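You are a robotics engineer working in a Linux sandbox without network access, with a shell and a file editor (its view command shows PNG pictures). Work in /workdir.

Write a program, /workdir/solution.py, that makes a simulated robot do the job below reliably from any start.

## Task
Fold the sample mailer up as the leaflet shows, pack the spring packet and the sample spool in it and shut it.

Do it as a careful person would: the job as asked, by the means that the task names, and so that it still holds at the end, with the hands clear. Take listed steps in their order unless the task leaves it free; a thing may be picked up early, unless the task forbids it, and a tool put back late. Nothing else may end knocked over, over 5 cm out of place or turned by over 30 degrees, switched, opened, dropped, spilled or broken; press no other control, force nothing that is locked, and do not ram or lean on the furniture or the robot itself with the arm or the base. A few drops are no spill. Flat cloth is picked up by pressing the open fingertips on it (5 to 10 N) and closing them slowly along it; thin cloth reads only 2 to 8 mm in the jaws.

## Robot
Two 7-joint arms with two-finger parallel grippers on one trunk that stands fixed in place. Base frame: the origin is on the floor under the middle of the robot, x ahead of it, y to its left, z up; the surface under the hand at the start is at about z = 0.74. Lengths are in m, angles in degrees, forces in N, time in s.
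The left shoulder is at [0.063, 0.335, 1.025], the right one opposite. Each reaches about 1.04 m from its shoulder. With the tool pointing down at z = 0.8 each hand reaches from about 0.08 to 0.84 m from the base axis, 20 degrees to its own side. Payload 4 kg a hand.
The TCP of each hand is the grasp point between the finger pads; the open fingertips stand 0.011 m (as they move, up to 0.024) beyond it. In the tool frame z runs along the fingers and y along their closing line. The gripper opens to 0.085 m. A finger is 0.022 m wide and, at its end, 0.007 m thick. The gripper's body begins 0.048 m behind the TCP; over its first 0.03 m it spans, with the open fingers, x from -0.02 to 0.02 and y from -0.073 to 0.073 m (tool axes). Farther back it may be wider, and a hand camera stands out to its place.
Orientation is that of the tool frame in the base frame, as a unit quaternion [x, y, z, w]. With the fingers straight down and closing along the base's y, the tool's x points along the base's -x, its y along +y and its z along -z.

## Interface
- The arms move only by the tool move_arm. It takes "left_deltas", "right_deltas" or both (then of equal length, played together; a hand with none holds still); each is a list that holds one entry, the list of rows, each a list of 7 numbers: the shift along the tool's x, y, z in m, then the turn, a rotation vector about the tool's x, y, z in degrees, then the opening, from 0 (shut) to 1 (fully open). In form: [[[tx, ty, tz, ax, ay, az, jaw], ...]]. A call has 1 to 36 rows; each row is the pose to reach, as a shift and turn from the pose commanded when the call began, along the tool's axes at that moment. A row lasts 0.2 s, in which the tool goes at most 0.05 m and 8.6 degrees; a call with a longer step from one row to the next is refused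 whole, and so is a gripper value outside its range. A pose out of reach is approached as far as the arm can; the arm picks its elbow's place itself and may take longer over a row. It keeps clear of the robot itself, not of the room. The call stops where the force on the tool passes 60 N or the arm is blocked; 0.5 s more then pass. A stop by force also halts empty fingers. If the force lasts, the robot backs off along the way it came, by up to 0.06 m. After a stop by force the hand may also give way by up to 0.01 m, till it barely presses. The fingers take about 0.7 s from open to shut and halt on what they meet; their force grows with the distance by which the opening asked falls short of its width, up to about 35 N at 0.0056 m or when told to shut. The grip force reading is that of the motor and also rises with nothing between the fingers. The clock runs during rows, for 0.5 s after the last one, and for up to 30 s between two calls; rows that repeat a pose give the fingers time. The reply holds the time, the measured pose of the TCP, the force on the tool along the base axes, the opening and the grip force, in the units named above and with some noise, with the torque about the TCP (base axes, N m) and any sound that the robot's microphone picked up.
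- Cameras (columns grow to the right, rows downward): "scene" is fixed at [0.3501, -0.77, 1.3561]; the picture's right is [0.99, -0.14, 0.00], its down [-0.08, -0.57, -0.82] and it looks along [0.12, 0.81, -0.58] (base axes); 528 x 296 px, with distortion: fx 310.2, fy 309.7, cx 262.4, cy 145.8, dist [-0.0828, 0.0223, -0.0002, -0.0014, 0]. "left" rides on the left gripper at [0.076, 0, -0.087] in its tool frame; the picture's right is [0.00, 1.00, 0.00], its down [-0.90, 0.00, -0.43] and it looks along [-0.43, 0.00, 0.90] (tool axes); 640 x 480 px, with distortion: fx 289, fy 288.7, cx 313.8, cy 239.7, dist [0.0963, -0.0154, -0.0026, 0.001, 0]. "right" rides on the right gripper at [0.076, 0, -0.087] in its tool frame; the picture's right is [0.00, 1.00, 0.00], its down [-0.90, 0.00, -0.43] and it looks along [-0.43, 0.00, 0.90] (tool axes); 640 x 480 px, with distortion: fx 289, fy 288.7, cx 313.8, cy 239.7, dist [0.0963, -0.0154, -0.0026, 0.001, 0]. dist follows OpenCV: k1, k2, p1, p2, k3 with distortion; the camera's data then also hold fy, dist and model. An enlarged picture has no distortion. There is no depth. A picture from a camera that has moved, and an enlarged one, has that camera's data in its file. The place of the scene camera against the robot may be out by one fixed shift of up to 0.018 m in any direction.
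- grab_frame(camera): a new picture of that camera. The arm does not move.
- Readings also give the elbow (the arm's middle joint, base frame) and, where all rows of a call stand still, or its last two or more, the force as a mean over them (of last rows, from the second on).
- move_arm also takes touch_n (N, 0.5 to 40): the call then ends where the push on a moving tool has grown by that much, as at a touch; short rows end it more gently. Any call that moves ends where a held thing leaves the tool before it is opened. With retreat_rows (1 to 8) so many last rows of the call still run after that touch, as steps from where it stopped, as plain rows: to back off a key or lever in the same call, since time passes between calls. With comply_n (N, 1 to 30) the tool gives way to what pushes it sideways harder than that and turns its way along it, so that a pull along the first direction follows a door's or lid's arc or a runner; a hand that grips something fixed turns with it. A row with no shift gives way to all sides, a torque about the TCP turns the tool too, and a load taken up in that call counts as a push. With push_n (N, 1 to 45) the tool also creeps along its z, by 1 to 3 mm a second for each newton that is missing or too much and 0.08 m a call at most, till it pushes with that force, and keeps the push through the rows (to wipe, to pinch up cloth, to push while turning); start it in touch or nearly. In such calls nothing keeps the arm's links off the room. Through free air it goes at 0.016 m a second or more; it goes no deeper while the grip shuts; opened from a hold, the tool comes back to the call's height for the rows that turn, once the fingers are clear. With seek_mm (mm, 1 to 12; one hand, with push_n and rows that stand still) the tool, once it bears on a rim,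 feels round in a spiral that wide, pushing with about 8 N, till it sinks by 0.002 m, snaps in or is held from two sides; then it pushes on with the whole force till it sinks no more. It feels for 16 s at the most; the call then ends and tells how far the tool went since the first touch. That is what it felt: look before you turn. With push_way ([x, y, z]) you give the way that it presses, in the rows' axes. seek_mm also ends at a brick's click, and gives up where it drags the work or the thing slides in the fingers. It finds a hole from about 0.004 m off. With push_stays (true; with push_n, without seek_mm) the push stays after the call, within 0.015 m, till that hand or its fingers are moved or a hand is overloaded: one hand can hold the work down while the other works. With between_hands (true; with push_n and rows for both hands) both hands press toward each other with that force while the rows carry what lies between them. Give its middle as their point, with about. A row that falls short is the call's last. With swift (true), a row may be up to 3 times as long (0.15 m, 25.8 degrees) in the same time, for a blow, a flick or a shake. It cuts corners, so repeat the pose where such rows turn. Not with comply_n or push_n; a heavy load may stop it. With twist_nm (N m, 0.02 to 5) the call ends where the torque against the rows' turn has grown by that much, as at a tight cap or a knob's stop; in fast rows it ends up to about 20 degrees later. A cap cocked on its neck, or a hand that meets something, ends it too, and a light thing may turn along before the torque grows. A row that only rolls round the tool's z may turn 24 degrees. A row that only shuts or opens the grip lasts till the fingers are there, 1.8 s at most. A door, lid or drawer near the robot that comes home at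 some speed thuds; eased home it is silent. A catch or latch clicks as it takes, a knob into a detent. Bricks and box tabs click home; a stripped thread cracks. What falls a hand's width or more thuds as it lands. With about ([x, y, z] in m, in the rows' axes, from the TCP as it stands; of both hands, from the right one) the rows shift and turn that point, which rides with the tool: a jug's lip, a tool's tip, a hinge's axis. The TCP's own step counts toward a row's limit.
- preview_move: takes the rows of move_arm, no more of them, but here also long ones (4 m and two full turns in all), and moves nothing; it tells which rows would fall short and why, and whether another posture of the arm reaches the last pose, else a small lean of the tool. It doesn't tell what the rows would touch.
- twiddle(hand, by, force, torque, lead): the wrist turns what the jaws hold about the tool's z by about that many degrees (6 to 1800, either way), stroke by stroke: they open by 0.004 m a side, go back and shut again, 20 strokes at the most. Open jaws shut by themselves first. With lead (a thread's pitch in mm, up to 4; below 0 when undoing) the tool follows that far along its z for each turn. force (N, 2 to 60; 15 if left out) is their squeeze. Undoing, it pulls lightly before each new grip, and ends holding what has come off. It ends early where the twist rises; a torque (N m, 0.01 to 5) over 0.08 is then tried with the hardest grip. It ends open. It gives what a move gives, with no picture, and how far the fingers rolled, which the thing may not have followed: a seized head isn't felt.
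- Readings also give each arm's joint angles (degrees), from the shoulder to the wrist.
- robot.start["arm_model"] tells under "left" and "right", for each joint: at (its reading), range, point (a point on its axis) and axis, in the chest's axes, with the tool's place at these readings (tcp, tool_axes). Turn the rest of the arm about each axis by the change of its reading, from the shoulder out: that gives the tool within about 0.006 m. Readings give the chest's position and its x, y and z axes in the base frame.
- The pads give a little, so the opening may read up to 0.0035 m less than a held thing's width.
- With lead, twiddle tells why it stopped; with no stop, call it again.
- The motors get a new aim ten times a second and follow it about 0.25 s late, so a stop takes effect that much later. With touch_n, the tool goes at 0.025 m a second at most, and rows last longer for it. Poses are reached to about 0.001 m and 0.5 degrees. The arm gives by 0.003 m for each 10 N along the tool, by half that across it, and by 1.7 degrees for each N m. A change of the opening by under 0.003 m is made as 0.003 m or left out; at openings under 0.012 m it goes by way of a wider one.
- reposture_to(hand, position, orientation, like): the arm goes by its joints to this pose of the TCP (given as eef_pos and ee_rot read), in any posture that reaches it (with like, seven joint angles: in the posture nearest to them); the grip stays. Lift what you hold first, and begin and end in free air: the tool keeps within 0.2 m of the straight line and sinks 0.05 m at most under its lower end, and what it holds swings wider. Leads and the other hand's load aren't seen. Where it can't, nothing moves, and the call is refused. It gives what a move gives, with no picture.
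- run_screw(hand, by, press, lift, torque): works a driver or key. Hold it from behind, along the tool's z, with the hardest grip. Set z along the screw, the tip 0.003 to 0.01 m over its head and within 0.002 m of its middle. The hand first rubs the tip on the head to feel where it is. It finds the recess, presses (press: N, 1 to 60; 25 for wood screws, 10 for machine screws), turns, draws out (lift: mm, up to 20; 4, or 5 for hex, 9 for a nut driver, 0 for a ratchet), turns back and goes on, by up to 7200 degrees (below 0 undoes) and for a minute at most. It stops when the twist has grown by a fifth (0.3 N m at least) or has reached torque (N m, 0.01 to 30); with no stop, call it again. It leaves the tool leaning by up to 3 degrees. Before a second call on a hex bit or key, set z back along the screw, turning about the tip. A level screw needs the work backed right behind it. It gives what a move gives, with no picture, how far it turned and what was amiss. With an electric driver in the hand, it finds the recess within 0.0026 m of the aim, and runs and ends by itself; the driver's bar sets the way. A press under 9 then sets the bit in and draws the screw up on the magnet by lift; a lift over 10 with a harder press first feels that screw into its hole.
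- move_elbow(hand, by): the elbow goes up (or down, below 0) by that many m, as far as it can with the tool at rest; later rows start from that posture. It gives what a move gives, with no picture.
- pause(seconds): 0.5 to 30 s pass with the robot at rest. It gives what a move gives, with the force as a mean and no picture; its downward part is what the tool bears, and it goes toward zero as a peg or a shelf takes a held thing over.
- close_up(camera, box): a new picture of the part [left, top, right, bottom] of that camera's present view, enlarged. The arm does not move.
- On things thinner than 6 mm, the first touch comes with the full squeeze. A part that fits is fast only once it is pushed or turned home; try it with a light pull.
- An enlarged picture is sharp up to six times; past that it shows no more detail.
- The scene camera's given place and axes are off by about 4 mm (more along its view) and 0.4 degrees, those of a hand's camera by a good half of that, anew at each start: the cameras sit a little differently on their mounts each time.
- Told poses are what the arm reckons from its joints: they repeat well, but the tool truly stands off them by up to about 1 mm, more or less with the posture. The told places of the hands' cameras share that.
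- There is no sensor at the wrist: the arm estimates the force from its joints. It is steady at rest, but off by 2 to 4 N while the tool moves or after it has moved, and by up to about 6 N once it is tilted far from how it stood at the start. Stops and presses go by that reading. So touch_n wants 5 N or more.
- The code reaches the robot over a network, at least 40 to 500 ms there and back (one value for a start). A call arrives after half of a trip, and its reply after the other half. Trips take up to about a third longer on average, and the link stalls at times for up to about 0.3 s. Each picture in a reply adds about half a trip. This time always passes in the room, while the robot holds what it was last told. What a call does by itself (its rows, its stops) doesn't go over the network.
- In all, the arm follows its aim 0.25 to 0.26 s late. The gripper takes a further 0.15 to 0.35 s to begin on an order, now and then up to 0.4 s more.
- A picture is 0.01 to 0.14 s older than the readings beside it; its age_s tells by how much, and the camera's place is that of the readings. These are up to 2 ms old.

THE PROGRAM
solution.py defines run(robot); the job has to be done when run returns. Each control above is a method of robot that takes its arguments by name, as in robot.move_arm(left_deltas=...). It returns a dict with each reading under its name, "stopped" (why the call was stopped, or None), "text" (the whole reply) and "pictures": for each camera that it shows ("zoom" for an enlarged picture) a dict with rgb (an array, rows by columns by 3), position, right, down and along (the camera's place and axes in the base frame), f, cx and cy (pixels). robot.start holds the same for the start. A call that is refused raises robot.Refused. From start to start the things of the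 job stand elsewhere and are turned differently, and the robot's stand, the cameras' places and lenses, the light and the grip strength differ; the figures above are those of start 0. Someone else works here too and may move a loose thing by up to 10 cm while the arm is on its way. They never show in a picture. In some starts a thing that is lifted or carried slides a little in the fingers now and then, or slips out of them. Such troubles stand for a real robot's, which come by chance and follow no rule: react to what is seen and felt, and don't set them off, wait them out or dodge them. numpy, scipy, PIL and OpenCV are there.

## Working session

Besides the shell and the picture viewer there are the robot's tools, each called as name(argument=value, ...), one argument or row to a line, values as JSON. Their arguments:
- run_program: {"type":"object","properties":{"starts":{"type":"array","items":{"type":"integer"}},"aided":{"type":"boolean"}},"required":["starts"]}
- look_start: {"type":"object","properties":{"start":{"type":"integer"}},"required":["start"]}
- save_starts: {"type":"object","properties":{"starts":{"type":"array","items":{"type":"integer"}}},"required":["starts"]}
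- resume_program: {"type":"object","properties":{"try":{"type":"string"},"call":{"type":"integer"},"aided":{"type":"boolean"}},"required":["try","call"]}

Start 0 reads:
time: 0.0
left_eef_pos: [0.5383, 0.3218, 0.9912]
left_ee_rot: [0.0, 1.0, 0.001, 0.001]
left_wrist_force: [0.0, 0.0, 0.0]
left_torque: [0.0, 0.0, 0.0]
left_finger_gap: 0.0851
left_gripper_force: 0.2
left_joint angles: [29.8, 30.0, 46.5, 85.0, -22.1, 74.4, -161.2]
left_elbow: [0.25, 0.23, 1.3872]
right_eef_pos: [0.5167, -0.1697, 1.0245]
right_ee_rot: [0.002, 1.0, 0.001, 0.0]
right_wrist_force: [0.0, 0.0, 0.0]
right_torque: [0.0, 0.0, 0.0]
right_finger_gap: 0.0851
right_gripper_force: 0.0
right_joint angles: [-4.0, 30.0, -39.0, 77.3, 18.6, 79.0, 145.2]
right_elbow: [0.266, -0.351, 1.391]
chest position: [-0.0001, -0.0001, 1.0247]
chest axes: [[1.0, -0.0004, 0.0], [0.0004, 1.0, 0.0], [0.0, 0.0, 1.0]]
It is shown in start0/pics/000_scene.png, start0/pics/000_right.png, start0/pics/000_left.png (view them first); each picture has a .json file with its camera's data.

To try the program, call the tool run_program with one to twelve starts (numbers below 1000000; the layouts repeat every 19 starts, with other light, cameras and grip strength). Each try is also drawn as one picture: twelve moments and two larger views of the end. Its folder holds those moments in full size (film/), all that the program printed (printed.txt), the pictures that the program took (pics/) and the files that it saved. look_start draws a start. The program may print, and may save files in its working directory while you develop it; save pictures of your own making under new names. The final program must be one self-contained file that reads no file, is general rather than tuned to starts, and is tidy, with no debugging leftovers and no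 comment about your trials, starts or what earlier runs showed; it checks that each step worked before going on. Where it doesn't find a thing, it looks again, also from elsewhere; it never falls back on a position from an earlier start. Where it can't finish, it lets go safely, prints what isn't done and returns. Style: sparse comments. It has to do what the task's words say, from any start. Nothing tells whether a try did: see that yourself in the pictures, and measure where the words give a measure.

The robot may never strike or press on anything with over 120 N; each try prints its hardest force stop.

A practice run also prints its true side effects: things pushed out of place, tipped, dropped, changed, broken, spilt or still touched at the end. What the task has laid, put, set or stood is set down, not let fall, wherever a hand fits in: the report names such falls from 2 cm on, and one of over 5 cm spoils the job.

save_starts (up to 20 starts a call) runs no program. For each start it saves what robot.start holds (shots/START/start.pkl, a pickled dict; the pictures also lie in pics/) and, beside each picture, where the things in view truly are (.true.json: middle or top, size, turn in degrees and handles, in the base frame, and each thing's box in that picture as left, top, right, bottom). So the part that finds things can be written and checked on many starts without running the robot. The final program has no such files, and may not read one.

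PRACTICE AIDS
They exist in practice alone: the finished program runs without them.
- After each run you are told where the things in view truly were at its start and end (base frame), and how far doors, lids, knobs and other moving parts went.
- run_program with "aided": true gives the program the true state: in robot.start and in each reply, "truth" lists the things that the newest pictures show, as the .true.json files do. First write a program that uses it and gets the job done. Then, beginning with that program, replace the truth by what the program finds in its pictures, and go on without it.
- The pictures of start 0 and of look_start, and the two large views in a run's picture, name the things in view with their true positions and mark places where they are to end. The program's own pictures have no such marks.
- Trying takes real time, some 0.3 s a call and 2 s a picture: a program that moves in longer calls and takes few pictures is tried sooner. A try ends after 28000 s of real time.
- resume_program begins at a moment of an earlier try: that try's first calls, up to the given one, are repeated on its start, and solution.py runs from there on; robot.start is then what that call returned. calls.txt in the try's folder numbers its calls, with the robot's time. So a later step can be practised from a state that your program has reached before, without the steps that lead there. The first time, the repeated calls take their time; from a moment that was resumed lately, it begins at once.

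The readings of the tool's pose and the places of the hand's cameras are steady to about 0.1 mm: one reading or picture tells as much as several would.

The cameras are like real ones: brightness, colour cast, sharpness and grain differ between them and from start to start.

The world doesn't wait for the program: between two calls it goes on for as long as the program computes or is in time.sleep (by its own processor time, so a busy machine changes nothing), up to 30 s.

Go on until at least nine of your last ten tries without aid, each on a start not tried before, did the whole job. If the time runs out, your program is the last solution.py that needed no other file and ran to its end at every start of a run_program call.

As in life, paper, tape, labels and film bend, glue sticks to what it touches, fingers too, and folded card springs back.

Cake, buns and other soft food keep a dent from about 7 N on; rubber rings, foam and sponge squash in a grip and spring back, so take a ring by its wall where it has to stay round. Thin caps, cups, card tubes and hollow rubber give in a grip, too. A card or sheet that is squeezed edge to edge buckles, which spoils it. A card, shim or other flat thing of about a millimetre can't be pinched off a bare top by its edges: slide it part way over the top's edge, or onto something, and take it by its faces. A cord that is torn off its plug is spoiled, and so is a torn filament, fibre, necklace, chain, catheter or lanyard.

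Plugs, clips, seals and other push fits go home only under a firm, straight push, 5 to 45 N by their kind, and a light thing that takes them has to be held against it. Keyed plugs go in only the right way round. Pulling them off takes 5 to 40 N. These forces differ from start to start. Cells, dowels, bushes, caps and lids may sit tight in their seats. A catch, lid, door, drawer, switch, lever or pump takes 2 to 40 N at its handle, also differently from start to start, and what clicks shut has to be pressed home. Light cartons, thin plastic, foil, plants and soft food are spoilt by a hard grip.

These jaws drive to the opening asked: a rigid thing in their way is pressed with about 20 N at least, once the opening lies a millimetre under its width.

```bash
cd /workdir; ls -laR . | head -60; cat start0/pics/*.json; nproc; free -g; python3 -V
```

```text
.:
total 16
drwxr-xr-x  4 agent agent 4096 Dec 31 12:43 .
drwxr-xr-x 22 root  root  4096 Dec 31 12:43 ..
drwxr-xr-x  2 agent agent 4096 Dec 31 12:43 pics
drwxr-xr-x  3 agent agent 4096 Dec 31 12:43 start0

./pics:
total 8
drwxr-xr-x 2 agent agent 4096 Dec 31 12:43 .
drwxr-xr-x 4 agent agent 4096 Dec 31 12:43 ..

./start0:
total 12
drwxr-xr-x 3 agent agent 4096 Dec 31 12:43 .
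drwxr-xr-x 4 agent agent 4096 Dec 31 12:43 ..
drwxr-xr-x 2 agent agent 4096 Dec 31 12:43 pics

./start0/pics:
total 1072
drwxr-xr-x 2 agent agent   4096 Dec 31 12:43 .
drwxr-xr-x 3 agent agent   4096 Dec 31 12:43 ..
-rw-r--r-- 1 agent agent    270 Jan  1  1970 000_left.json
-rw-r--r-- 1 agent agent 381466 Jan  1  1970 000_left.png
-rw-r--r-- 1 agent agent    273 Jan  1  1970 000_right.json
-rw-r--r-- 1 agent agent 412995 Jan  1  1970 000_right.png
-rw-r--r-- 1 agent agent    277 Jan  1  1970 000_scene.json
-rw-r--r-- 1 agent agent 275455 Jan  1  1970 000_scene.png
{"position": [0.463, 0.3219, 1.0786], "right": [0.0008, 1.0, 0.0004], "down": [0.9019, -0.0009, 0.4318], "along": [0.4318, -0.0, -0.9019], "f": 289.0, "cx": 313.8, "cy": 239.7, "fy": 288.7, "dist": [0.0963, -0.0154, -0.0026, 0.001, 0], "model": "radial", "age_s": 0.036}{"position": [0.44, -0.1694, 1.1114], "right": [0.0033, 1.0, 0.0007], "down": [0.9022, -0.0033, 0.4312], "along": [0.4312, -0.0008, -0.9022], "f": 289.0, "cx": 313.8, "cy": 239.7, "fy": 288.7, "dist": [0.0963, -0.0154, -0.0026, 0.001, 0], "model": "radial", "age_s": 0.029}{"position": [0.3501, -0.77, 1.3561], "right": [0.9897, -0.1432, 0.0], "down": [-0.0828, -0.5723, -0.8159], "along": [0.1168, 0.8075, -0.5782], "f": 310.2, "cx": 262.4, "cy": 145.8, "fy": 309.7, "dist": [-0.0828, 0.0223, -0.0002, -0.0014, 0], "model": "radial", "age_s": 0.023}2
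               total        used        free      shared  buff/cache   available
Mem:               3           0           3           0           0           3
Swap:              0           0           0
Python 3.13.15
```

View /workdir/start0/pics/000_scene.png

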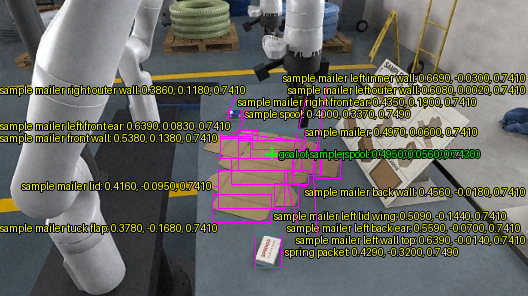

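View /workdir/start0/pics/000_right.png

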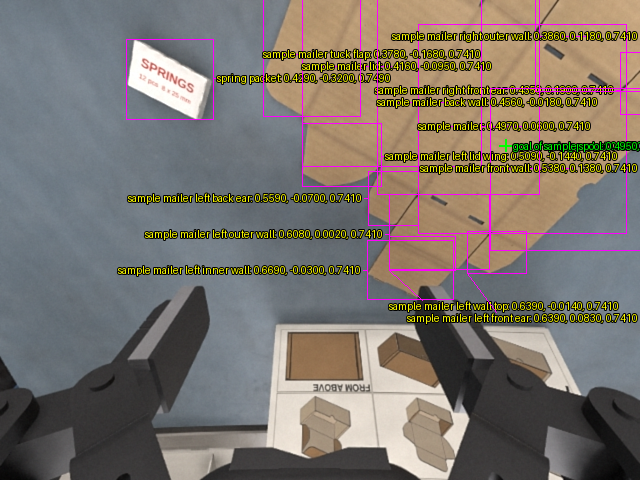

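View /workdir/start0/pics/000_left.png

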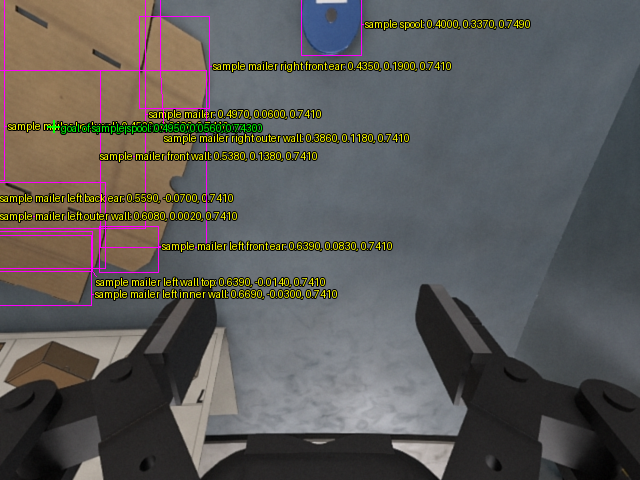

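save_starts(
  starts=[0,1,2,3,4,5,6,7,8,9,10,11,12,13,14,15,16,17,18],
)

```text
shots/0: start.pkl, pics/000_scene.true.json, pics/000_right.true.json, pics/000_left.true.json
shots/1: start.pkl, pics/000_scene.true.json, pics/000_right.true.json, pics/000_left.true.json
shots/2: start.pkl, pics/000_scene.true.json, pics/000_right.true.json, pics/000_left.true.json
shots/3: start.pkl, pics/000_scene.true.json, pics/000_right.true.json, pics/000_left.true.json
shots/4: start.pkl, pics/000_scene.true.json, pics/000_right.true.json, pics/000_left.true.json
shots/5: start.pkl, pics/000_scene.true.json, pics/000_right.true.json, pics/000_left.true.json
shots/6: start.pkl, pics/000_scene.true.json, pics/000_right.true.json, pics/000_left.true.json
shots/7: start.pkl, pics/000_scene.true.json, pics/000_right.true.json, pics/000_left.true.json
shots/8: start.pkl, pics/000_scene.true.json, pics/000_right.true.json, pics/000_left.true.json
shots/9: start.pkl, pics/000_scene.true.json, pics/000_right.true.json, pics/000_left.true.json
shots/10: start.pkl, pics/000_scene.true.json, pics/000_right.true.json, pics/000_left.true.json
shots/11: start.pkl, pics/000_scene.true.json, pics/000_right.true.json, pics/000_left.true.json
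shots/12: start.pkl, pics/000_scene.true.json, pics/000_right.true.json, pics/000_left.true.json
shots/13: start.pkl, pics/000_scene.true.json, pics/000_right.true.json, pics/000_left.true.json
shots/14: start.pkl, pics/000_scene.true.json, pics/000_right.true.json, pics/000_left.true.json
shots/15: start.pkl, pics/000_scene.true.json, pics/000_right.true.json, pics/000_left.true.json
shots/16: start.pkl, pics/000_scene.true.json, pics/000_right.true.json, pics/000_left.true.json
shots/17: start.pkl, pics/000_scene.true.json, pics/000_right.true.json, pics/000_left.true.json
shots/18: start.pkl, pics/000_scene.true.json, pics/000_right.true.json, pics/000_left.true.json
```

```bash
cd /workdir; ls shots/0 shots/0/pics; cat shots/0/pics/000_scene.true.json; echo; python3 -c "
import pickle
s=pickle.load(open('shots/0/start.pkl','rb'))
for k,v in s.items():
    if k=='pictures':
        for c,p in v.items(): print(c,{a:(b if a!='rgb' else b.shape) for a,b in p.items()})
    else: print(k,repr(v))
"; pip list 2>/dev/null
```

```text
shots/0:
pics
start.pkl

shots/0/pics:
000_left.json
000_left.png
000_left.true.json
000_right.json
000_right.png
000_right.true.json
000_scene.json
000_scene.png
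000_scene.true.json
{"time_s": 0.0, "things": [{"name": "sample mailer", "centre": [0.497, 0.06, 0.741], "size": [0.186, 0.113, 0.003], "yaw": 152.0, "tilt": 0, "foot_top_z": [0.74, 0.743], "box": [238, 140, 301, 170]}, {"name": "spring packet", "centre": [0.429, -0.32, 0.749], "size": [0.07, 0.042, 0.018], "yaw": 64.0, "tilt": 0, "foot_top_z": [0.74, 0.758], "box": [255, 235, 281, 267]}, {"name": "sample mailer inside", "top": [0.495, 0.056, 0.743], "size": [0.142, 0.086], "yaw": 152.0}, {"name": "sample spool", "centre": [0.4, 0.337, 0.749], "size": [0.052, 0.052, 0.018], "yaw": -89.0, "tilt": 0, "foot_top_z": [0.74, 0.758], "box": [228, 109, 241, 119]}, {"name": "sample mailer left lid wing", "centre": [0.509, -0.144, 0.741], "handles": [[0.524, -0.165, 0.741]], "moves": "turns", "axis": [-0.46, -0.89, 0.0], "pivot": [0.49, -0.131, 0.741], "now": 0.0, "shut_open": [90.0, 0.0], "box": [274, 183, 298, 207]}, {"name": "sample mailer right front ear", "centre": [0.435, 0.19, 0.741], "handles": [[0.416, 0.195, 0.741]], "moves": "turns", "axis": [0.46, 0.89, 0.0], "pivot": [0.459, 0.18, 0.741], "now": -0.0, "shut_open": [90.0, 0.0], "box": [238, 130, 257, 140]}, {"name": "sample mailer left back ear", "centre": [0.559, -0.07, 0.741], "handles": [[0.578, -0.076, 0.741]], "moves": "turns", "axis": [-0.46, -0.89, 0.0], "pivot": [0.536, -0.061, 0.741], "now": 0.0, "shut_open": [90.0, 0.0], "box": [287, 170, 308, 184]}, {"name": "sample mailer lid", "centre": [0.416, -0.095, 0.741], "moves": "turns", "axis": [-0.89, 0.46, 0.0], "pivot": [0.442, -0.046, 0.741], "now": -0.0, "shut_open": [90.0, 0.0], "box": [218, 170, 284, 208]}, {"name": "sample mailer front wall", "centre": [0.538, 0.138, 0.741], "moves": "turns", "axis": [0.89, -0.46, 0.0], "pivot": [0.523, 0.11, 0.741], "now":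 0.0, "shut_open": [90.0, 0.0], "box": [252, 131, 305, 149]}, {"name": "sample mailer tuck flap", "centre": [0.378, -0.168, 0.741], "handles": [[0.368, -0.186, 0.741]], "moves": "turns", "axis": [-0.89, 0.46, 0.0], "pivot": [0.391, -0.143, 0.741], "now": -0.0, "shut_open": [90.0, 0.0], "box": [212, 194, 271, 222]}, {"name": "sample mailer back wall", "centre": [0.456, -0.018, 0.741], "moves": "turns", "axis": [-0.89, 0.46, 0.0], "pivot": [0.471, 0.01, 0.741], "now": -0.0, "shut_open": [90.0, 0.0], "box": [231, 158, 292, 184]}, {"name": "sample mailer left outer wall", "centre": [0.608, 0.002, 0.741], "moves": "turns", "axis": [-0.46, -0.89, 0.0], "pivot": [0.58, 0.017, 0.741], "now": -0.0, "shut_open": [90.0, 0.0], "box": [293, 150, 320, 175]}, {"name": "sample mailer left wall top", "centre": [0.639, -0.014, 0.741], "moves": "turns", "axis": [-0.46, -0.89, 0.0], "pivot": [0.636, -0.013, 0.741], "now": 0.0, "shut_open": [90.0, 0.0], "box": [313, 154, 321, 175]}, {"name": "sample mailer left inner wall", "centre": [0.669, -0.03, 0.741], "handles": [[0.69, -0.041, 0.741]], "moves": "turns", "axis": [-0.46, -0.89, 0.0], "pivot": [0.642, -0.016, 0.741], "now": 0.0, "shut_open": [90.0, 0.0], "box": [315, 155, 340, 178]}, {"name": "sample mailer right outer wall", "centre": [0.386, 0.118, 0.741], "moves": "turns", "axis": [0.46, 0.89, 0.0], "pivot": [0.414, 0.103, 0.741], "now": -0.0, "shut_open": [90.0, 0.0], "box": [220, 136, 250, 158]}, {"name": "sample mailer left front ear", "centre": [0.639, 0.083, 0.741], "handles": [[0.654, 0.071, 0.741]], "moves": "turns", "axis": [-0.46, -0.89, 0.0], "pivot": [0.618, 0.097, 0.741], "now": -0.0, "shut_open": [90.0, 0.0], "box": [301, 141, 319, 152]}]}
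stopped None
text 'time: 0.0\nleft_eef_pos: [0.5383, 0.3218, 0.9912]\nleft_ee_rot: [0.0, 1.0, 0.001, 0.001]\nleft_wrist_force: [0.0, 0.0, 0.0]\nleft_torque: [0.0, 0.0, 0.0]\nleft_finger_gap: 0.0851\nleft_gripper_force: 0.2\nleft_joint angles: [29.8, 30.0, 46.5, 85.0, -22.1, 74.4, -161.2]\nleft_elbow: [0.25, 0.23, 1.3872]\nright_eef_pos: [0.5167, -0.1697, 1.0245]\nright_ee_rot: [0.002, 1.0, 0.001, 0.0]\nright_wrist_force: [0.0, 0.0, 0.0]\nright_torque: [0.0, 0.0, 0.0]\nright_finger_gap: 0.0851\nright_gripper_force: 0.0\nright_joint angles: [-4.0, 30.0, -39.0, 77.3, 18.6, 79.0, 145.2]\nright_elbow: [0.266, -0.351, 1.391]\nchest position: [-0.0001, -0.0001, 1.0247]\nchest axes: [[1.0, -0.0004, 0.0], [0.0004, 1.0, 0.0], [0.0, 0.0, 1.0]]'
time 0.0
left_eef_pos [0.5383, 0.3218, 0.9912]
left_ee_rot [0.0, 1.0, 0.001, 0.001]
left_wrist_force [0.0, 0.0, 0.0]
left_torque [0.0, 0.0, 0.0]
left_finger_gap 0.0851
left_gripper_force 0.2
left_joint angles [29.8, 30.0, 46.5, 85.0, -22.1, 74.4, -161.2]
left_elbow [0.25, 0.23, 1.3872]
right_eef_pos [0.5167, -0.1697, 1.0245]
right_ee_rot [0.002, 1.0, 0.001, 0.0]
right_wrist_force [0.0, 0.0, 0.0]
right_torque [0.0, 0.0, 0.0]
right_finger_gap 0.0851
right_gripper_force 0.0
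right_joint angles [-4.0, 30.0, -39.0, 77.3, 18.6, 79.0, 145.2]
right_elbow [0.266, -0.351, 1.391]
chest position [-0.0001, -0.0001, 1.0247]
chest axes [[1.0, -0.0004, 0.0], [0.0004, 1.0, 0.0], [0.0, 0.0, 1.0]]
scene {'position': array([ 0.3501, -0.77  ,  1.3561]), 'right': array([ 0.9897, -0.1432,  0.    ]), 'down': array([-0.0828, -0.5723, -0.8159]), 'along': array([ 0.1168,  0.8075, -0.5782]), 'f': 310.2, 'cx': 262.4, 'cy': 145.8, 'fy': 309.7, 'dist': array([-0.0828,  0.0223, -0.0002, -0.0014,  0.    ]), 'model': 'radial', 'age_s': 0.023, 'rgb': (296, 528, 3)}
right {'position': array([ 0.44  , -0.1694,  1.1114]), 'right': array([3.3e-03, 1.0e+00, 7.0e-04]), 'down': array([ 0.9022, -0.0033,  0.4312]), 'along': array([ 4.312e-01, -8.000e-04, -9.022e-01]), 'f': 289.0, 'cx': 313.8, 'cy': 239.7, 'fy': 288.7, 'dist': array([ 0.0963, -0.0154, -0.0026,  0.001 ,  0.    ]), 'model': 'radial', 'age_s': 0.029, 'rgb': (480, 640, 3)}
left {'position': array([0.463 , 0.3219, 1.0786]), 'right': array([8.e-04, 1.e+00, 4.e-04]), 'down': array([ 9.019e-01, -9.000e-04,  4.318e-01]), 'along': array([ 0.4318, -0.    , -0.9019]), 'f': 289.0, 'cx': 313.8, 'cy': 239.7, 'fy': 288.7, 'dist': array([ 0.0963, -0.0154, -0.0026,  0.001 ,  0.    ]), 'model': 'radial', 'age_s': 0.036, 'rgb': (480, 640, 3)}
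arm_model {'left': {'at': [29.77, 29.99, 46.54, 85.03, -22.08, 74.38, -161.16], 'range': [[-175.0, 175.0], [-126.0, 126.0], [-175.0, 175.0], [2.0, 145.0], [-175.0, 175.0], [-117.0, 117.0], [-175.0, 175.0]], 'point': [[0.06, 0.33, -0.1284], [0.0627, 0.3347, 0.0], [0.1571, 0.288, 0.1822], [0.2497, 0.23, 0.3621], [0.4411, 0.2891, 0.304], [0.5377, 0.322, 0.2757], [0.538, 0.322, 0.1083]], 'axis': [[0.0, 0.0, -1.0], [0.4965, 0.8681, 0.0], [0.4339, -0.2481, 0.8661], [-0.2042, 0.9092, 0.3628], [0.9118, 0.3115, -0.2675], [-0.3231, 0.9464, 0.0006], [0.0016, 0.0012, -1.0]], 'slides': [False, False, False, False, False, False, False], 'tcp': [0.5382, 0.3221, -0.0338], 'tool_axes': [[-1.0, -0.0001, -0.0016], [-0.0001, 1.0, 0.0012], [0.0016, 0.0012, -1.0]]}, 'right': {'at': [-4.0, 29.99, -39.02, 77.31, 18.65, 79.04, 145.15], 'range': [[-175.0, 175.0], [-126.0, 126.0], [-175.0, 175.0], [2.0, 145.0], [-175.0, 175.0], [-117.0, 117.0], [-175.0, 175.0]], 'point': [[0.06, -0.33, -0.1284], [0.0596, -0.3354, 0.0], [0.1641, -0.3491, 0.1822], [0.2659, -0.3512, 0.3664], [0.431, -0.2295, 0.3291], [0.5164, -0.1701, 0.3091], [0.5164, -0.1697, 0.1417]], 'axis': [[0.0, 0.0, 1.0], [0.0698, 0.9976, 0.0], [-0.4987, 0.0349, -0.8661], [-0.4898, 0.8131, 0.3147], [-0.8072, -0.5593, 0.1887], [-0.5694, 0.8221, 0.0008], [-0.0008, -0.0015, 1.0]], 'slides': [False, False, False, False, False, False, False], 'tcp': [0.5166, -0.1695, -0.0004], 'tool_axes': [[-1.0, 0.0024, -0.0008], [0.0024, 1.0, 0.0015], [0.0008, 0.0015, -1.0]]}}
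```

```bash
cd /workdir; python3 -c "
import pickle,json,glob,numpy as np,cv2
for i in range(19):
    th={}
    for c in ['scene','left','right']:
        for t in json.load(open(f'shots/{i}/pics/000_{c}.true.json'))['things']: th[t['name']]=t
    s=pickle.load(open(f'shots/{i}/start.pkl','rb'))
    print(i,s['left_eef_pos'],s['right_eef_pos'],s['chest position'],s['pictures']['scene']['position'], s['pictures']['scene']['rgb'].shape)
    for n,t in th.items():
        if 'size' in t: print('   ',n,t.get('centre',t.get('top')),t['size'],t['yaw'])
ims=[cv2.resize(cv2.imread(f'shots/{i}/pics/000_scene.png'),(528,296)) for i in range(19)]
ims.append(ims[0]*0)
cv2.imwrite('pics/m1.png',np.vstack([np.hstack(ims[r*3:r*3+3]) for r in range(3)]))
cv2.imwrite('pics/m2.png',np.vstack([np.hstack(ims[9+r*3:9+r*3+3]) for r in range(3)]))
"; python3 -c "import mujoco" ; python3 -c "import matplotlib"; python3 -c "import numba"; which gcc g++ cc
```

```text
0 [0.5383, 0.3218, 0.9912] [0.5167, -0.1697, 1.0245] [-0.0001, -0.0001, 1.0247] [ 0.3501 -0.77    1.3561] (296, 528, 3)
    sample mailer [0.497, 0.06, 0.741] [0.186, 0.113, 0.003] 152.0
    spring packet [0.429, -0.32, 0.749] [0.07, 0.042, 0.018] 64.0
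    sample mailer inside [0.495, 0.056, 0.743] [0.142, 0.086] 152.0
    sample spool [0.4, 0.337, 0.749] [0.052, 0.052, 0.018] -89.0
1 [0.4943, 0.2255, 1.0074] [0.5107, -0.1861, 1.0108] [0.0, -0.0001, 1.0248] [ 0.2681 -0.6039  1.515 ] (296, 528, 3)
    sample mailer [0.507, -0.047, 0.741] [0.186, 0.113, 0.003] -88.0
    spring packet [0.376, -0.285, 0.749] [0.07, 0.042, 0.018] 62.0
    sample mailer inside [0.511, -0.047, 0.743] [0.142, 0.086] -88.0
    sample spool [0.579, 0.328, 0.749] [0.052, 0.052, 0.018] -118.0
2 [0.4489, 0.0994, 1.0493] [0.4303, -0.3983, 1.0136] [0.0001, -0.0001, 1.0248] [-0.0363  0.2158  1.4817] (296, 528, 3)
    sample mailer [0.361, -0.114, 0.741] [0.186, 0.113, 0.003] -79.0
    spring packet [0.561, -0.376, 0.749] [0.07, 0.042, 0.018] 77.0
    sample mailer inside [0.365, -0.113, 0.743] [0.142, 0.086] -79.0
    sample spool [0.584, 0.118, 0.749] [0.052, 0.052, 0.018] -2.0
3 [0.4551, 0.066, 1.0824] [0.454, -0.2989, 1.057] [-0.0003, 0.0, 1.0248] [0.2575 0.3246 1.6263] (296, 528, 3)
    sample mailer [0.478, -0.118, 0.741] [0.186, 0.113, 0.003] -81.0
    spring packet [0.577, -0.458, 0.749] [0.07, 0.042, 0.018] 23.0
    sample mailer inside [0.482, -0.117, 0.743] [0.142, 0.086] -81.0
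    sample spool [0.6, 0.24, 0.749] [0.052, 0.052, 0.018] -131.0
4 [0.5436, 0.2517, 0.9811] [0.4367, -0.1436, 1.057] [-0.0001, 0.0001, 1.0248] [ 0.2519 -0.9774  1.6631] (296, 528, 3)
    sample mailer [0.505, 0.03, 0.741] [0.186, 0.113, 0.003] -40.0
    spring packet [0.452, -0.325, 0.749] [0.07, 0.042, 0.018] -122.0
    sample mailer inside [0.508, 0.033, 0.743] [0.142, 0.086] -40.0
    sample spool [0.467, 0.268, 0.749] [0.052, 0.052, 0.018] -47.0
5 [0.4666, 0.2787, 1.0742] [0.5333, -0.1037, 0.9891] [-0.0002, 0.0, 1.0247] [0.5336 0.5971 1.6457] (296, 528, 3)
    sample mailer [0.534, 0.087, 0.741] [0.186, 0.113, 0.003] -46.0
    spring packet [0.685, -0.292, 0.749] [0.07, 0.042, 0.018] -98.0
    sample mailer inside [0.537, 0.09, 0.743] [0.142, 0.086] -46.0
    sample spool [0.635, 0.423, 0.749] [0.052, 0.052, 0.018] 23.0
6 [0.4992, 0.2142, 1.0582] [0.5222, -0.1495, 1.0367] [-0.0001, 0.0, 1.0248] [ 0.0582 -0.8093  1.7312] (296, 528, 3)
    sample mailer [0.553, 0.037, 0.741] [0.186, 0.113, 0.003] 109.0
    spring packet [0.394, -0.276, 0.749] [0.07, 0.042, 0.018] 112.0
    sample mailer inside [0.549, 0.035, 0.743] [0.142, 0.086] 109.0
    sample spool [0.344, 0.221, 0.749] [0.052, 0.052, 0.018] 160.0
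7 [0.5347, 0.3259, 0.9828] [0.444, -0.1188, 1.054] [-0.0, -0.0001, 1.0249] [0.2114 0.4982 1.6139] (296, 528, 3)
    sample mailer [0.414, 0.038, 0.741] [0.186, 0.113, 0.003] -64.0
    spring packet [0.317, -0.26, 0.749] [0.07, 0.042, 0.018] -143.0
    sample mailer inside [0.418, 0.04, 0.743] [0.142, 0.086] -64.0
    sample spool [0.594, 0.263, 0.749] [0.052, 0.052, 0.018] 148.0
8 [0.4208, 0.1851, 1.0665] [0.5038, -0.2042, 0.9846] [0.0, 0.0001, 1.0247] [ 0.0435 -0.3746  1.5363] (296, 528, 3)
    sample mailer [0.449, 0.054, 0.741] [0.186, 0.113, 0.003] 169.0
    spring packet [0.514, -0.384, 0.749] [0.07, 0.042, 0.018] -97.0
    sample mailer inside [0.448, 0.05, 0.743] [0.142, 0.086] 169.0
    sample spool [0.596, 0.213, 0.749] [0.052, 0.052, 0.018] 16.0
    leaflet [0.807, -0.138, 0.873] [0.42, 0.193, 0.265] -108.0
9 [0.4454, 0.1128, 1.0761] [0.5329, -0.3382, 0.9896] [-0.0002, -0.0001, 1.0248] [-0.1205 -0.8408  1.6622] (296, 528, 3)
    sample mailer [0.615, -0.087, 0.741] [0.186, 0.113, 0.003] 114.0
    spring packet [0.459, -0.356, 0.749] [0.07, 0.042, 0.018] -21.0
    sample mailer inside [0.611, -0.089, 0.743] [0.142, 0.086] 114.0
    sample spool [0.446, 0.083, 0.749] [0.052, 0.052, 0.018] -117.0
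10 [0.513, 0.1801, 1.0478] [0.4868, -0.2424, 1.0657] [0.0, 0.0001, 1.0248] [0.1138 0.6254 1.3598] (296, 528, 3)
    sample mailer [0.541, -0.078, 0.741] [0.186, 0.113, 0.003] 5.0
    spring packet [0.475, -0.301, 0.749] [0.07, 0.042, 0.018] 180.0
    sample mailer inside [0.541, -0.074, 0.743] [0.142, 0.086] 5.0
    sample spool [0.587, 0.301, 0.749] [0.052, 0.052, 0.018] 80.0
11 [0.4962, 0.2207, 1.0367] [0.495, -0.2246, 1.0244] [0.0, 0.0001, 1.0248] [ 0.5678 -0.6922  1.5016] (296, 528, 3)
    sample mailer [0.596, -0.024, 0.741] [0.186, 0.113, 0.003] 118.0
    spring packet [0.553, -0.338, 0.749] [0.07, 0.042, 0.018] -8.0
    sample mailer inside [0.593, -0.026, 0.743] [0.142, 0.086] 118.0
    sample spool [0.513, 0.311, 0.749] [0.052, 0.052, 0.018] -1.0
12 [0.5155, 0.1721, 0.9773] [0.4898, -0.2353, 0.9827] [-0.0, -0.0, 1.0247] [ 0.2809 -0.6691  1.5086] (296, 528, 3)
    sample mailer [0.528, -0.039, 0.741] [0.186, 0.113, 0.003] 148.0
    spring packet [0.513, -0.348, 0.749] [0.07, 0.042, 0.018] 62.0
    sample mailer inside [0.526, -0.043, 0.743] [0.142, 0.086] 148.0
    sample spool [0.392, 0.304, 0.749] [0.052, 0.052, 0.018] 57.0
13 [0.4992, 0.2151, 1.0238] [0.4991, -0.2151, 1.0334] [-0.0, -0.0, 1.0248] [ 0.1446 -0.8072  1.7018] (296, 528, 3)
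    sample mailer [0.447, -0.048, 0.741] [0.186, 0.113, 0.003] -114.0
    spring packet [0.605, -0.306, 0.749] [0.07, 0.042, 0.018] 171.0
    sample mailer inside [0.451, -0.05, 0.743] [0.142, 0.086] -114.0
    sample spool [0.52, 0.389, 0.749] [0.052, 0.052, 0.018] 150.0
14 [0.4351, 0.1506, 1.0575] [0.4658, -0.2796, 1.0159] [0.0004, -0.0001, 1.0248] [-0.191   0.3021  1.3972] (296, 528, 3)
    sample mailer [0.425, -0.017, 0.741] [0.186, 0.113, 0.003] -141.0
    spring packet [0.355, -0.345, 0.749] [0.07, 0.042, 0.018] -41.0
    sample mailer inside [0.428, -0.02, 0.743] [0.142, 0.086] -141.0
    sample spool [0.527, 0.179, 0.749] [0.052, 0.052, 0.018] -70.0
15 [0.5148, 0.1747, 1.0037] [0.4341, -0.1513, 1.0785] [-0.0001, 0.0001, 1.0249] [ 0.3101 -0.6783  1.3815] (296, 528, 3)
    sample mailer [0.563, -0.039, 0.741] [0.186, 0.113, 0.003] 152.0
    spring packet [0.698, -0.279, 0.749] [0.07, 0.042, 0.018] -155.0
    sample mailer inside [0.561, -0.042, 0.743] [0.142, 0.086] 152.0
    sample spool [0.678, 0.434, 0.749] [0.052, 0.052, 0.018] -48.0
16 [0.5238, 0.3026, 1.0124] [0.5244, -0.1417, 1.0077] [-0.0001, 0.0002, 1.0249] [ 0.267  -0.6269  1.6007] (296, 528, 3)
    sample mailer [0.523, 0.063, 0.741] [0.186, 0.113, 0.003] -95.0
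    spring packet [0.529, -0.36, 0.749] [0.07, 0.042, 0.018] -106.0
    sample mailer inside [0.527, 0.062, 0.743] [0.142, 0.086] -95.0
    sample spool [0.418, 0.317, 0.749] [0.052, 0.052, 0.018] 176.0
17 [0.5419, 0.3163, 0.9911] [0.3217, -0.5608, 1.0641] [-0.0002, -0.0, 1.0249] [0.0798 0.4773 1.4805] (296, 528, 3)
    sample mailer [0.588, 0.039, 0.741] [0.186, 0.113, 0.003] 169.0
    spring packet [0.689, -0.233, 0.749] [0.07, 0.042, 0.018] -4.0
    sample mailer inside [0.587, 0.036, 0.743] [0.142, 0.086] 169.0
    sample spool [0.466, 0.236, 0.749] [0.052, 0.052, 0.018] 41.0
18 [0.5637, 0.2746, 0.9779] [0.5198, -0.1559, 0.9936] [-0.0001, -0.0001, 1.0248] [-7.0000e-04 -1.2862e+00  1.8458e+00] (296, 528, 3)
    sample mailer [0.528, 0.001, 0.741] [0.186, 0.113, 0.003] 154.0
    spring packet [0.454, -0.351, 0.749] [0.07, 0.042, 0.018] -59.0
    sample mailer inside [0.526, -0.003, 0.743] [0.142, 0.086] 154.0
    sample spool [0.415, 0.381, 0.749] [0.052, 0.052, 0.018] 142.0Traceback (most recent call last):
  File "<string>", line 1, in <module>
    import matplotlib
ModuleNotFoundError: No module named 'matplotlib'
Traceback (most recent call last):
  File "<string>", line 1, in <module>
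    import numba
ModuleNotFoundError: No module named 'numba'
which: no gcc in (/usr/local/sbin:/usr/local/bin:/usr/sbin:/usr/bin:/sbin:/bin)
which: no g++ in (/usr/local/sbin:/usr/local/bin:/usr/sbin:/usr/bin:/sbin:/bin)
which: no cc in (/usr/local/sbin:/usr/local/bin:/usr/sbin:/usr/bin:/sbin:/bin)
```

View /workdir/pics/m1.png

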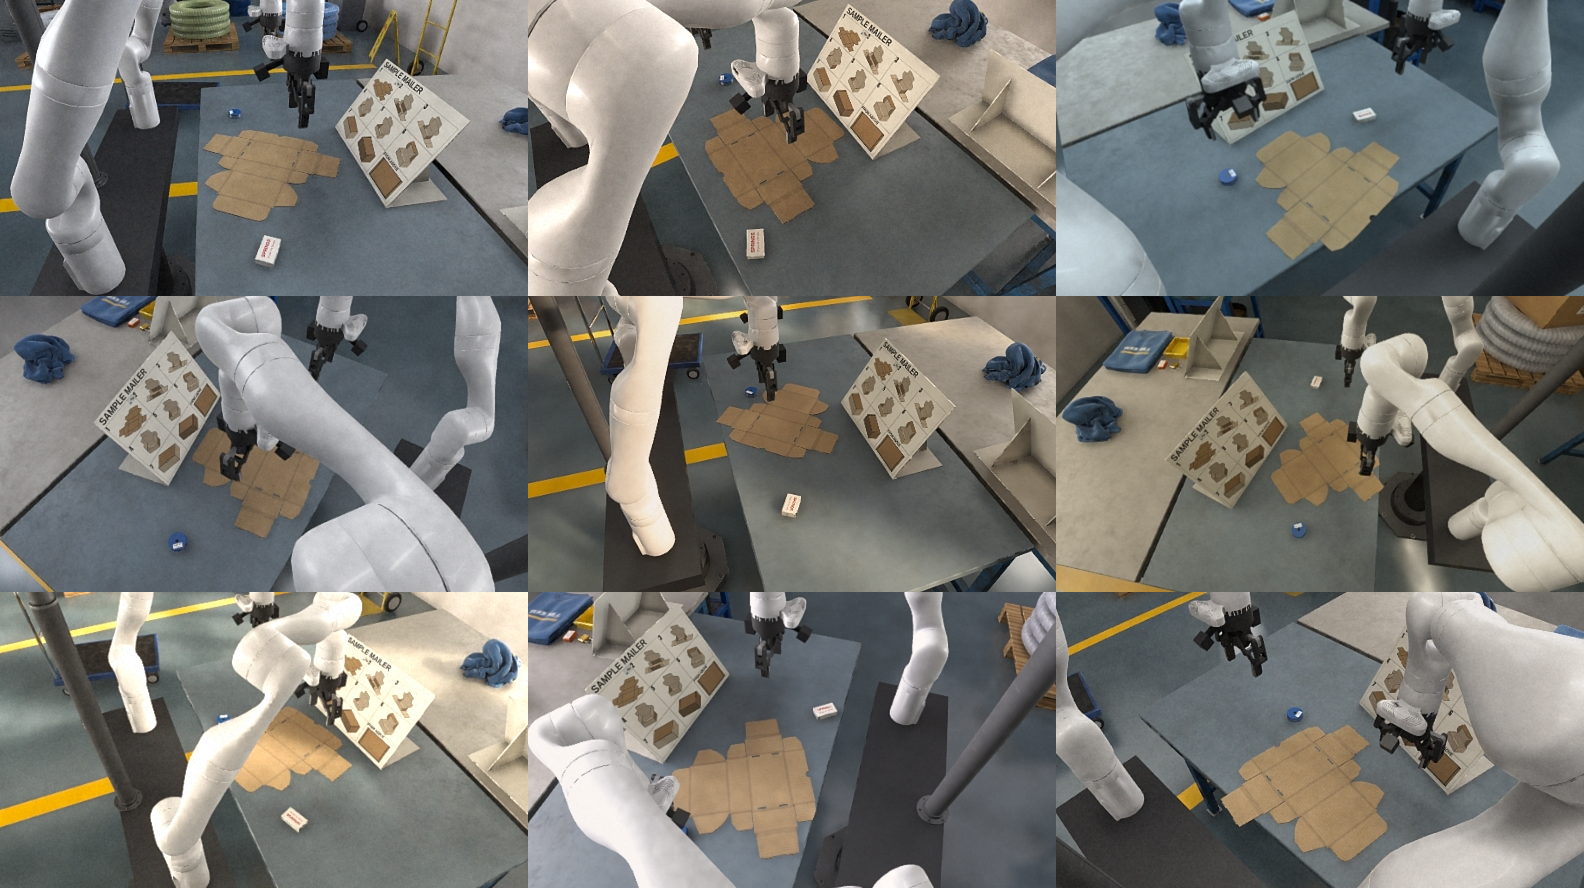

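View /workdir/pics/m2.png

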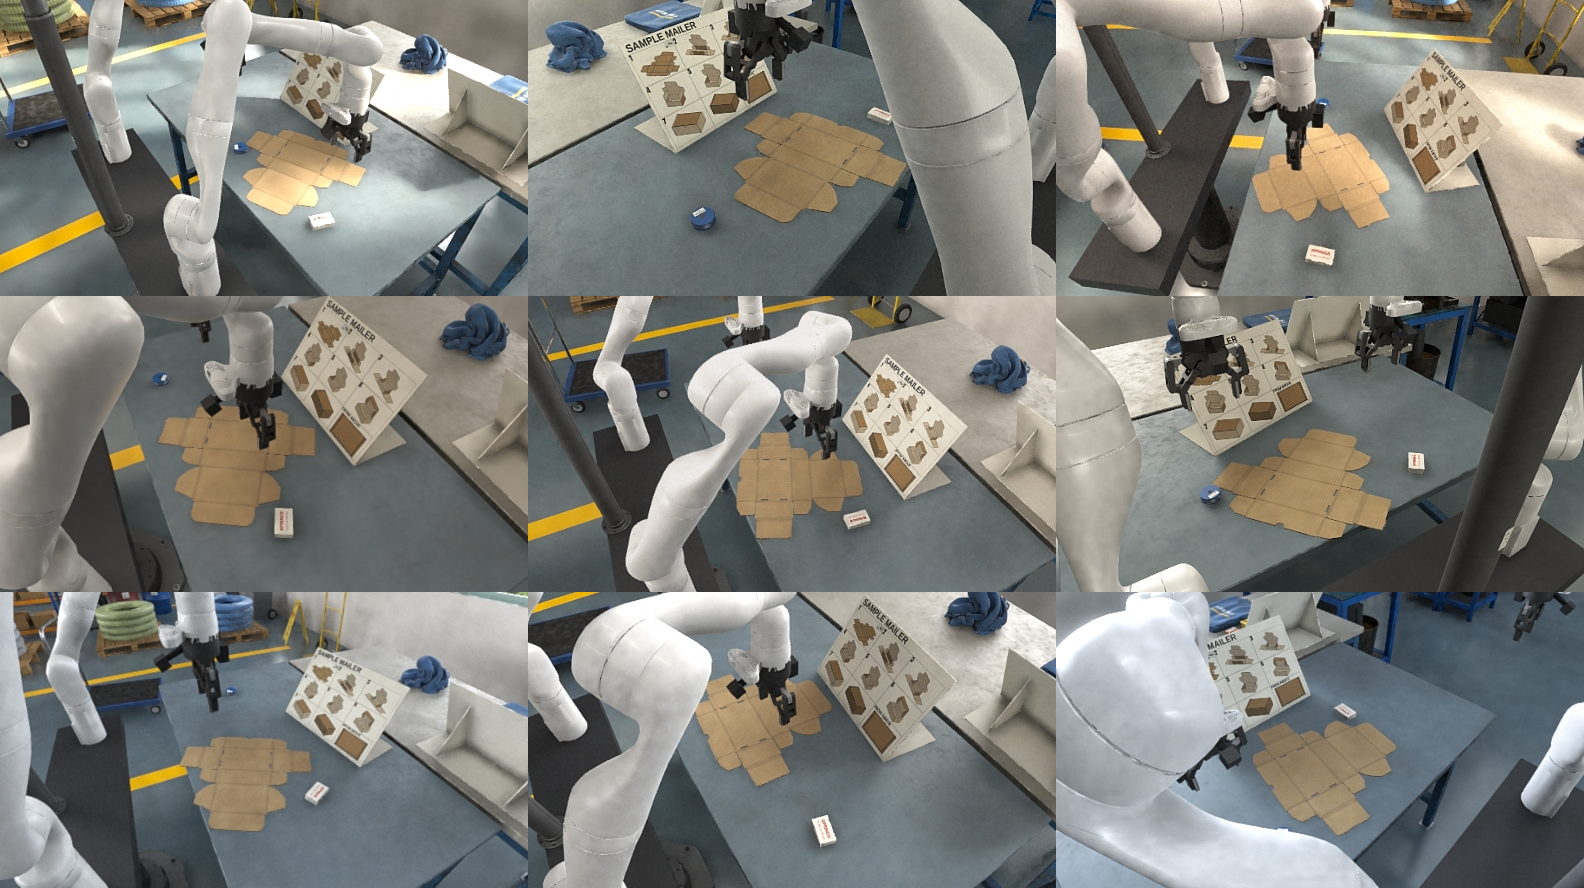

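```bash
cd /workdir; python3 -c "
import mujoco, scipy, cv2, numpy, PIL
print(mujoco.__version__, scipy.__version__, cv2.__version__, numpy.__version__)
"; python3 -c "
import pickle,json,glob,numpy as np,cv2
np.set_printoptions(precision=4,suppress=True)
acc={}
for i in range(19):
    th={}
    for c in ['scene','left','right']:
        for t in json.load(open(f'shots/{i}/pics/000_{c}.true.json'))['things']: th[t['name']]=t
    m=th['sample mailer']; c=np.array(m['centre'])
    a=np.radians(m['yaw'])
    if 'sample mailer tuck flap' in th and 'sample mailer front wall' in th:
        d=np.array(th['sample mailer tuck flap']['centre'])-th['sample mailer front wall']['centre']; a=np.arctan2(d[1],d[0])-np.pi/2
    R=np.array([[np.cos(a),-np.sin(a),0],[np.sin(a),np.cos(a),0],[0,0,1]])
    for n,t in th.items():
        if 'pivot' in t:
            h=t.get('handles',[t['centre']])[0]
            acc.setdefault(n,[]).append(np.r_[(R.T@(np.array(t['centre'])-c))[:2],(R.T@(np.array(t['pivot'])-c))[:2],(R.T@np.array(t['axis']))[:2],(R.T@(np.array(h)-c))[:2],t['shut_open']])
for n,v in sorted(acc.items()): print(n.ljust(34),len(v),np.mean(v,0))
"
```

```text
3.10.0 1.16.1 4.12.0 2.3.5
sample mailer back wall            17 [-0.      0.0882  0.      0.0566  1.001  -0.0021 -0.      0.0882 90.
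  0.    ]
sample mailer front wall           12 [-0.0002 -0.0877 -0.0002 -0.0564 -1.0015  0.0025 -0.0002 -0.0877 90.
  0.    ]
sample mailer left back ear        15 [-0.1148  0.0868 -0.09    0.0891  0.002   1.001  -0.1344  0.083  90.
  0.    ]
sample mailer left front ear       11 [-0.1153 -0.0865 -0.0902 -0.0887  0.0017  1.0006 -0.1346 -0.0826 90.
  0.    ]
sample mailer left inner wall      14 [-0.1941  0.0004 -0.1633  0.0004  0.0019  1.0007 -0.2175  0.0005 90.
  0.    ]
sample mailer left lid wing        13 [-0.1051  0.1749 -0.082   0.1729  0.0014  1.0008 -0.1281  0.1864 90.
  0.    ]
sample mailer left outer wall      18 [-0.1252  0.0002 -0.0935  0.0002  0.0019  1.0007 -0.1252  0.0002 90.
  0.    ]
sample mailer left wall top        17 [-0.1599  0.0004 -0.1565  0.0004  0.002   1.0007 -0.1599  0.0004 90.
  0.    ]
sample mailer lid                  13 [ 0.0002  0.1745 -0.      0.1196  1.0014 -0.0021  0.0002  0.1745 90.
  0.    ]
sample mailer right back ear       15 [ 0.1149  0.0866  0.0899  0.0885 -0.0017 -1.0007  0.1345  0.0826 90.
  0.    ]
sample mailer right front ear      16 [ 0.1147 -0.0869  0.0895 -0.0889 -0.0023 -1.0011  0.1342 -0.0829 90.
  0.    ]
sample mailer right inner wall     13 [ 0.1939 -0.0003  0.1631 -0.0004 -0.002  -1.      0.2174 -0.0005 90.
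  0.    ]
sample mailer right lid wing       9 [ 0.1055  0.1748  0.0821  0.1728 -0.003  -1.0023  0.1282  0.1861 90.
  0.    ]
sample mailer right outer wall     16 [ 0.1251 -0.0002  0.0932 -0.0001 -0.0018 -1.0003  0.1251 -0.0002 90.
  0.    ]
sample mailer right wall top       14 [ 0.1599 -0.0004  0.1562 -0.0002 -0.002  -1.0002  0.1599 -0.0004 90.
  0.    ]
sample mailer tuck flap            12 [ 0.0003  0.2573  0.0003  0.2292  1.0017 -0.0022  0.0003  0.2775 90.
  0.    ]
```

```bash
mkdir -p /workdir/dev && cd /workdir && cat > dev/base.py <<'EOF'
import numpy as np, cv2, time
from scipy.spatial.transform import Rotation as Rot, Slerp
np.set_printoptions(precision=4, suppress=True, linewidth=200)

def unit(v):
    v = np.asarray(v, float)
    return v / np.linalg.norm(v)

def frame(z, y):
    z = unit(z); y = np.asarray(y, float); y = unit(y - z * (y @ z))
    return np.column_stack([np.cross(y, z), y, z])

def rot(axis, deg):
    return Rot.from_rotvec(unit(axis) * np.radians(deg)).as_matrix()

class Arms:
    def __init__(self, robot):
        self.robot = robot
        self.last = robot.start
        self.cmd = {}
        for h in ('left', 'right'):
            p, R = self.pose(h)
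            self.cmd[h] = (p, R, min(1, self.last[h + '_finger_gap'] / 0.085))
    def pose(self, h):
        return np.array(self.last[h + '_eef_pos']), Rot.from_quat(self.last[h + '_ee_rot']).as_matrix()
    def play(self, paths, **kw):
        n = max(len(v) for v in paths.values())
        for i in range(0, n, 36):
            args = {}
            for h, path in paths.items():
                p0, R0, _ = self.cmd[h]
                seg = [path[min(k, len(path) - 1)] for k in range(i, min(n, i + 36))]
                args[h + '_deltas'] = [[[*map(float, R0.T @ (p - p0)), *map(float, Rot.from_matrix(R0.T @ R).as_rotvec(degrees=True)), float(j)] for p, R, j in seg]]
                self.cmd[h] = seg[-1]
            self.last = self.robot.move_arm(**args, **kw)
            if self.last['stopped']:
                print('STOPPED', self.last['stopped'])
                for h in paths:
                    self.cmd[h] = (*self.pose(h), self.cmd[h][2])
                break
        return self.last
    def line(self, a, b, step=0.04, turn=8):
        rv = Rot.from_matrix(a[1].T @ b[1]).as_rotvec()
        n = int(max(1, np.ceil(np.linalg.norm(b[0] - a[0]) / step), np.ceil(np.degrees(np.linalg.norm(rv)) / turn)))
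        return [(a[0] + (b[0] - a[0]) * k / n, a[1] @ Rot.from_rotvec(rv * k / n).as_matrix(), b[2]) for k in range(1, n + 1)]
    def go(self, h, p=None, R=None, j=None, step=0.04, **kw):
        c = self.cmd[h]
        b = (c[0] if p is None else np.array(p, float), c[1] if R is None else R, c[2] if j is None else j)
        return self.play({h: self.line(c, b, step)}, **kw)
EOF
cat > dev/e1.py <<'EOF'
def run(robot):
    A = Arms(robot)
    for t in robot.start.get('truth', []): print(t)
    R0 = frame([0,0,-1],[0,1,0])
    r = A.go('left', [0.45,0.45,1.05], R0)
    print(r['text']); print(r.keys(), r['pictures'].keys())
    # leaflet
    R = frame([0.5,-0.15,-0.8],[0.3,1,0])
    r = A.go('right', [0.60,-0.07,1.0], R)
    print(r['text'])
    r = robot.grab_frame(camera='right')
    print(r['text']); print(r.keys())
    for t in r.get('truth', []): print(t)
    robot.close_up(camera='right', box=[100,20,540,350])
    robot.close_up(camera='right', box=[110,30,330,195])
    robot.close_up(camera='right', box=[310,30,530,195])
    robot.close_up(camera='right', box=[110,150,330,315])
    robot.close_up(camera='right', box=[310,150,530,315])
    # blank from above
    R = frame([-0.43,0,-0.9],[0,1,0])
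    r = A.go('right', [0.50,0.0,1.05], R)
    r = robot.grab_frame(camera='right')
    for t in r.get('truth', []): print(t)
    robot.close_up(camera='right', box=[60,0,360,225])
    robot.close_up(camera='right', box=[260,0,560,225])
    robot.close_up(camera='right', box=[60,150,360,375])
    robot.close_up(camera='right', box=[260,150,560,375])
EOF
cat dev/base.py dev/e1.py > solution.py
```

```text
(no output)
```

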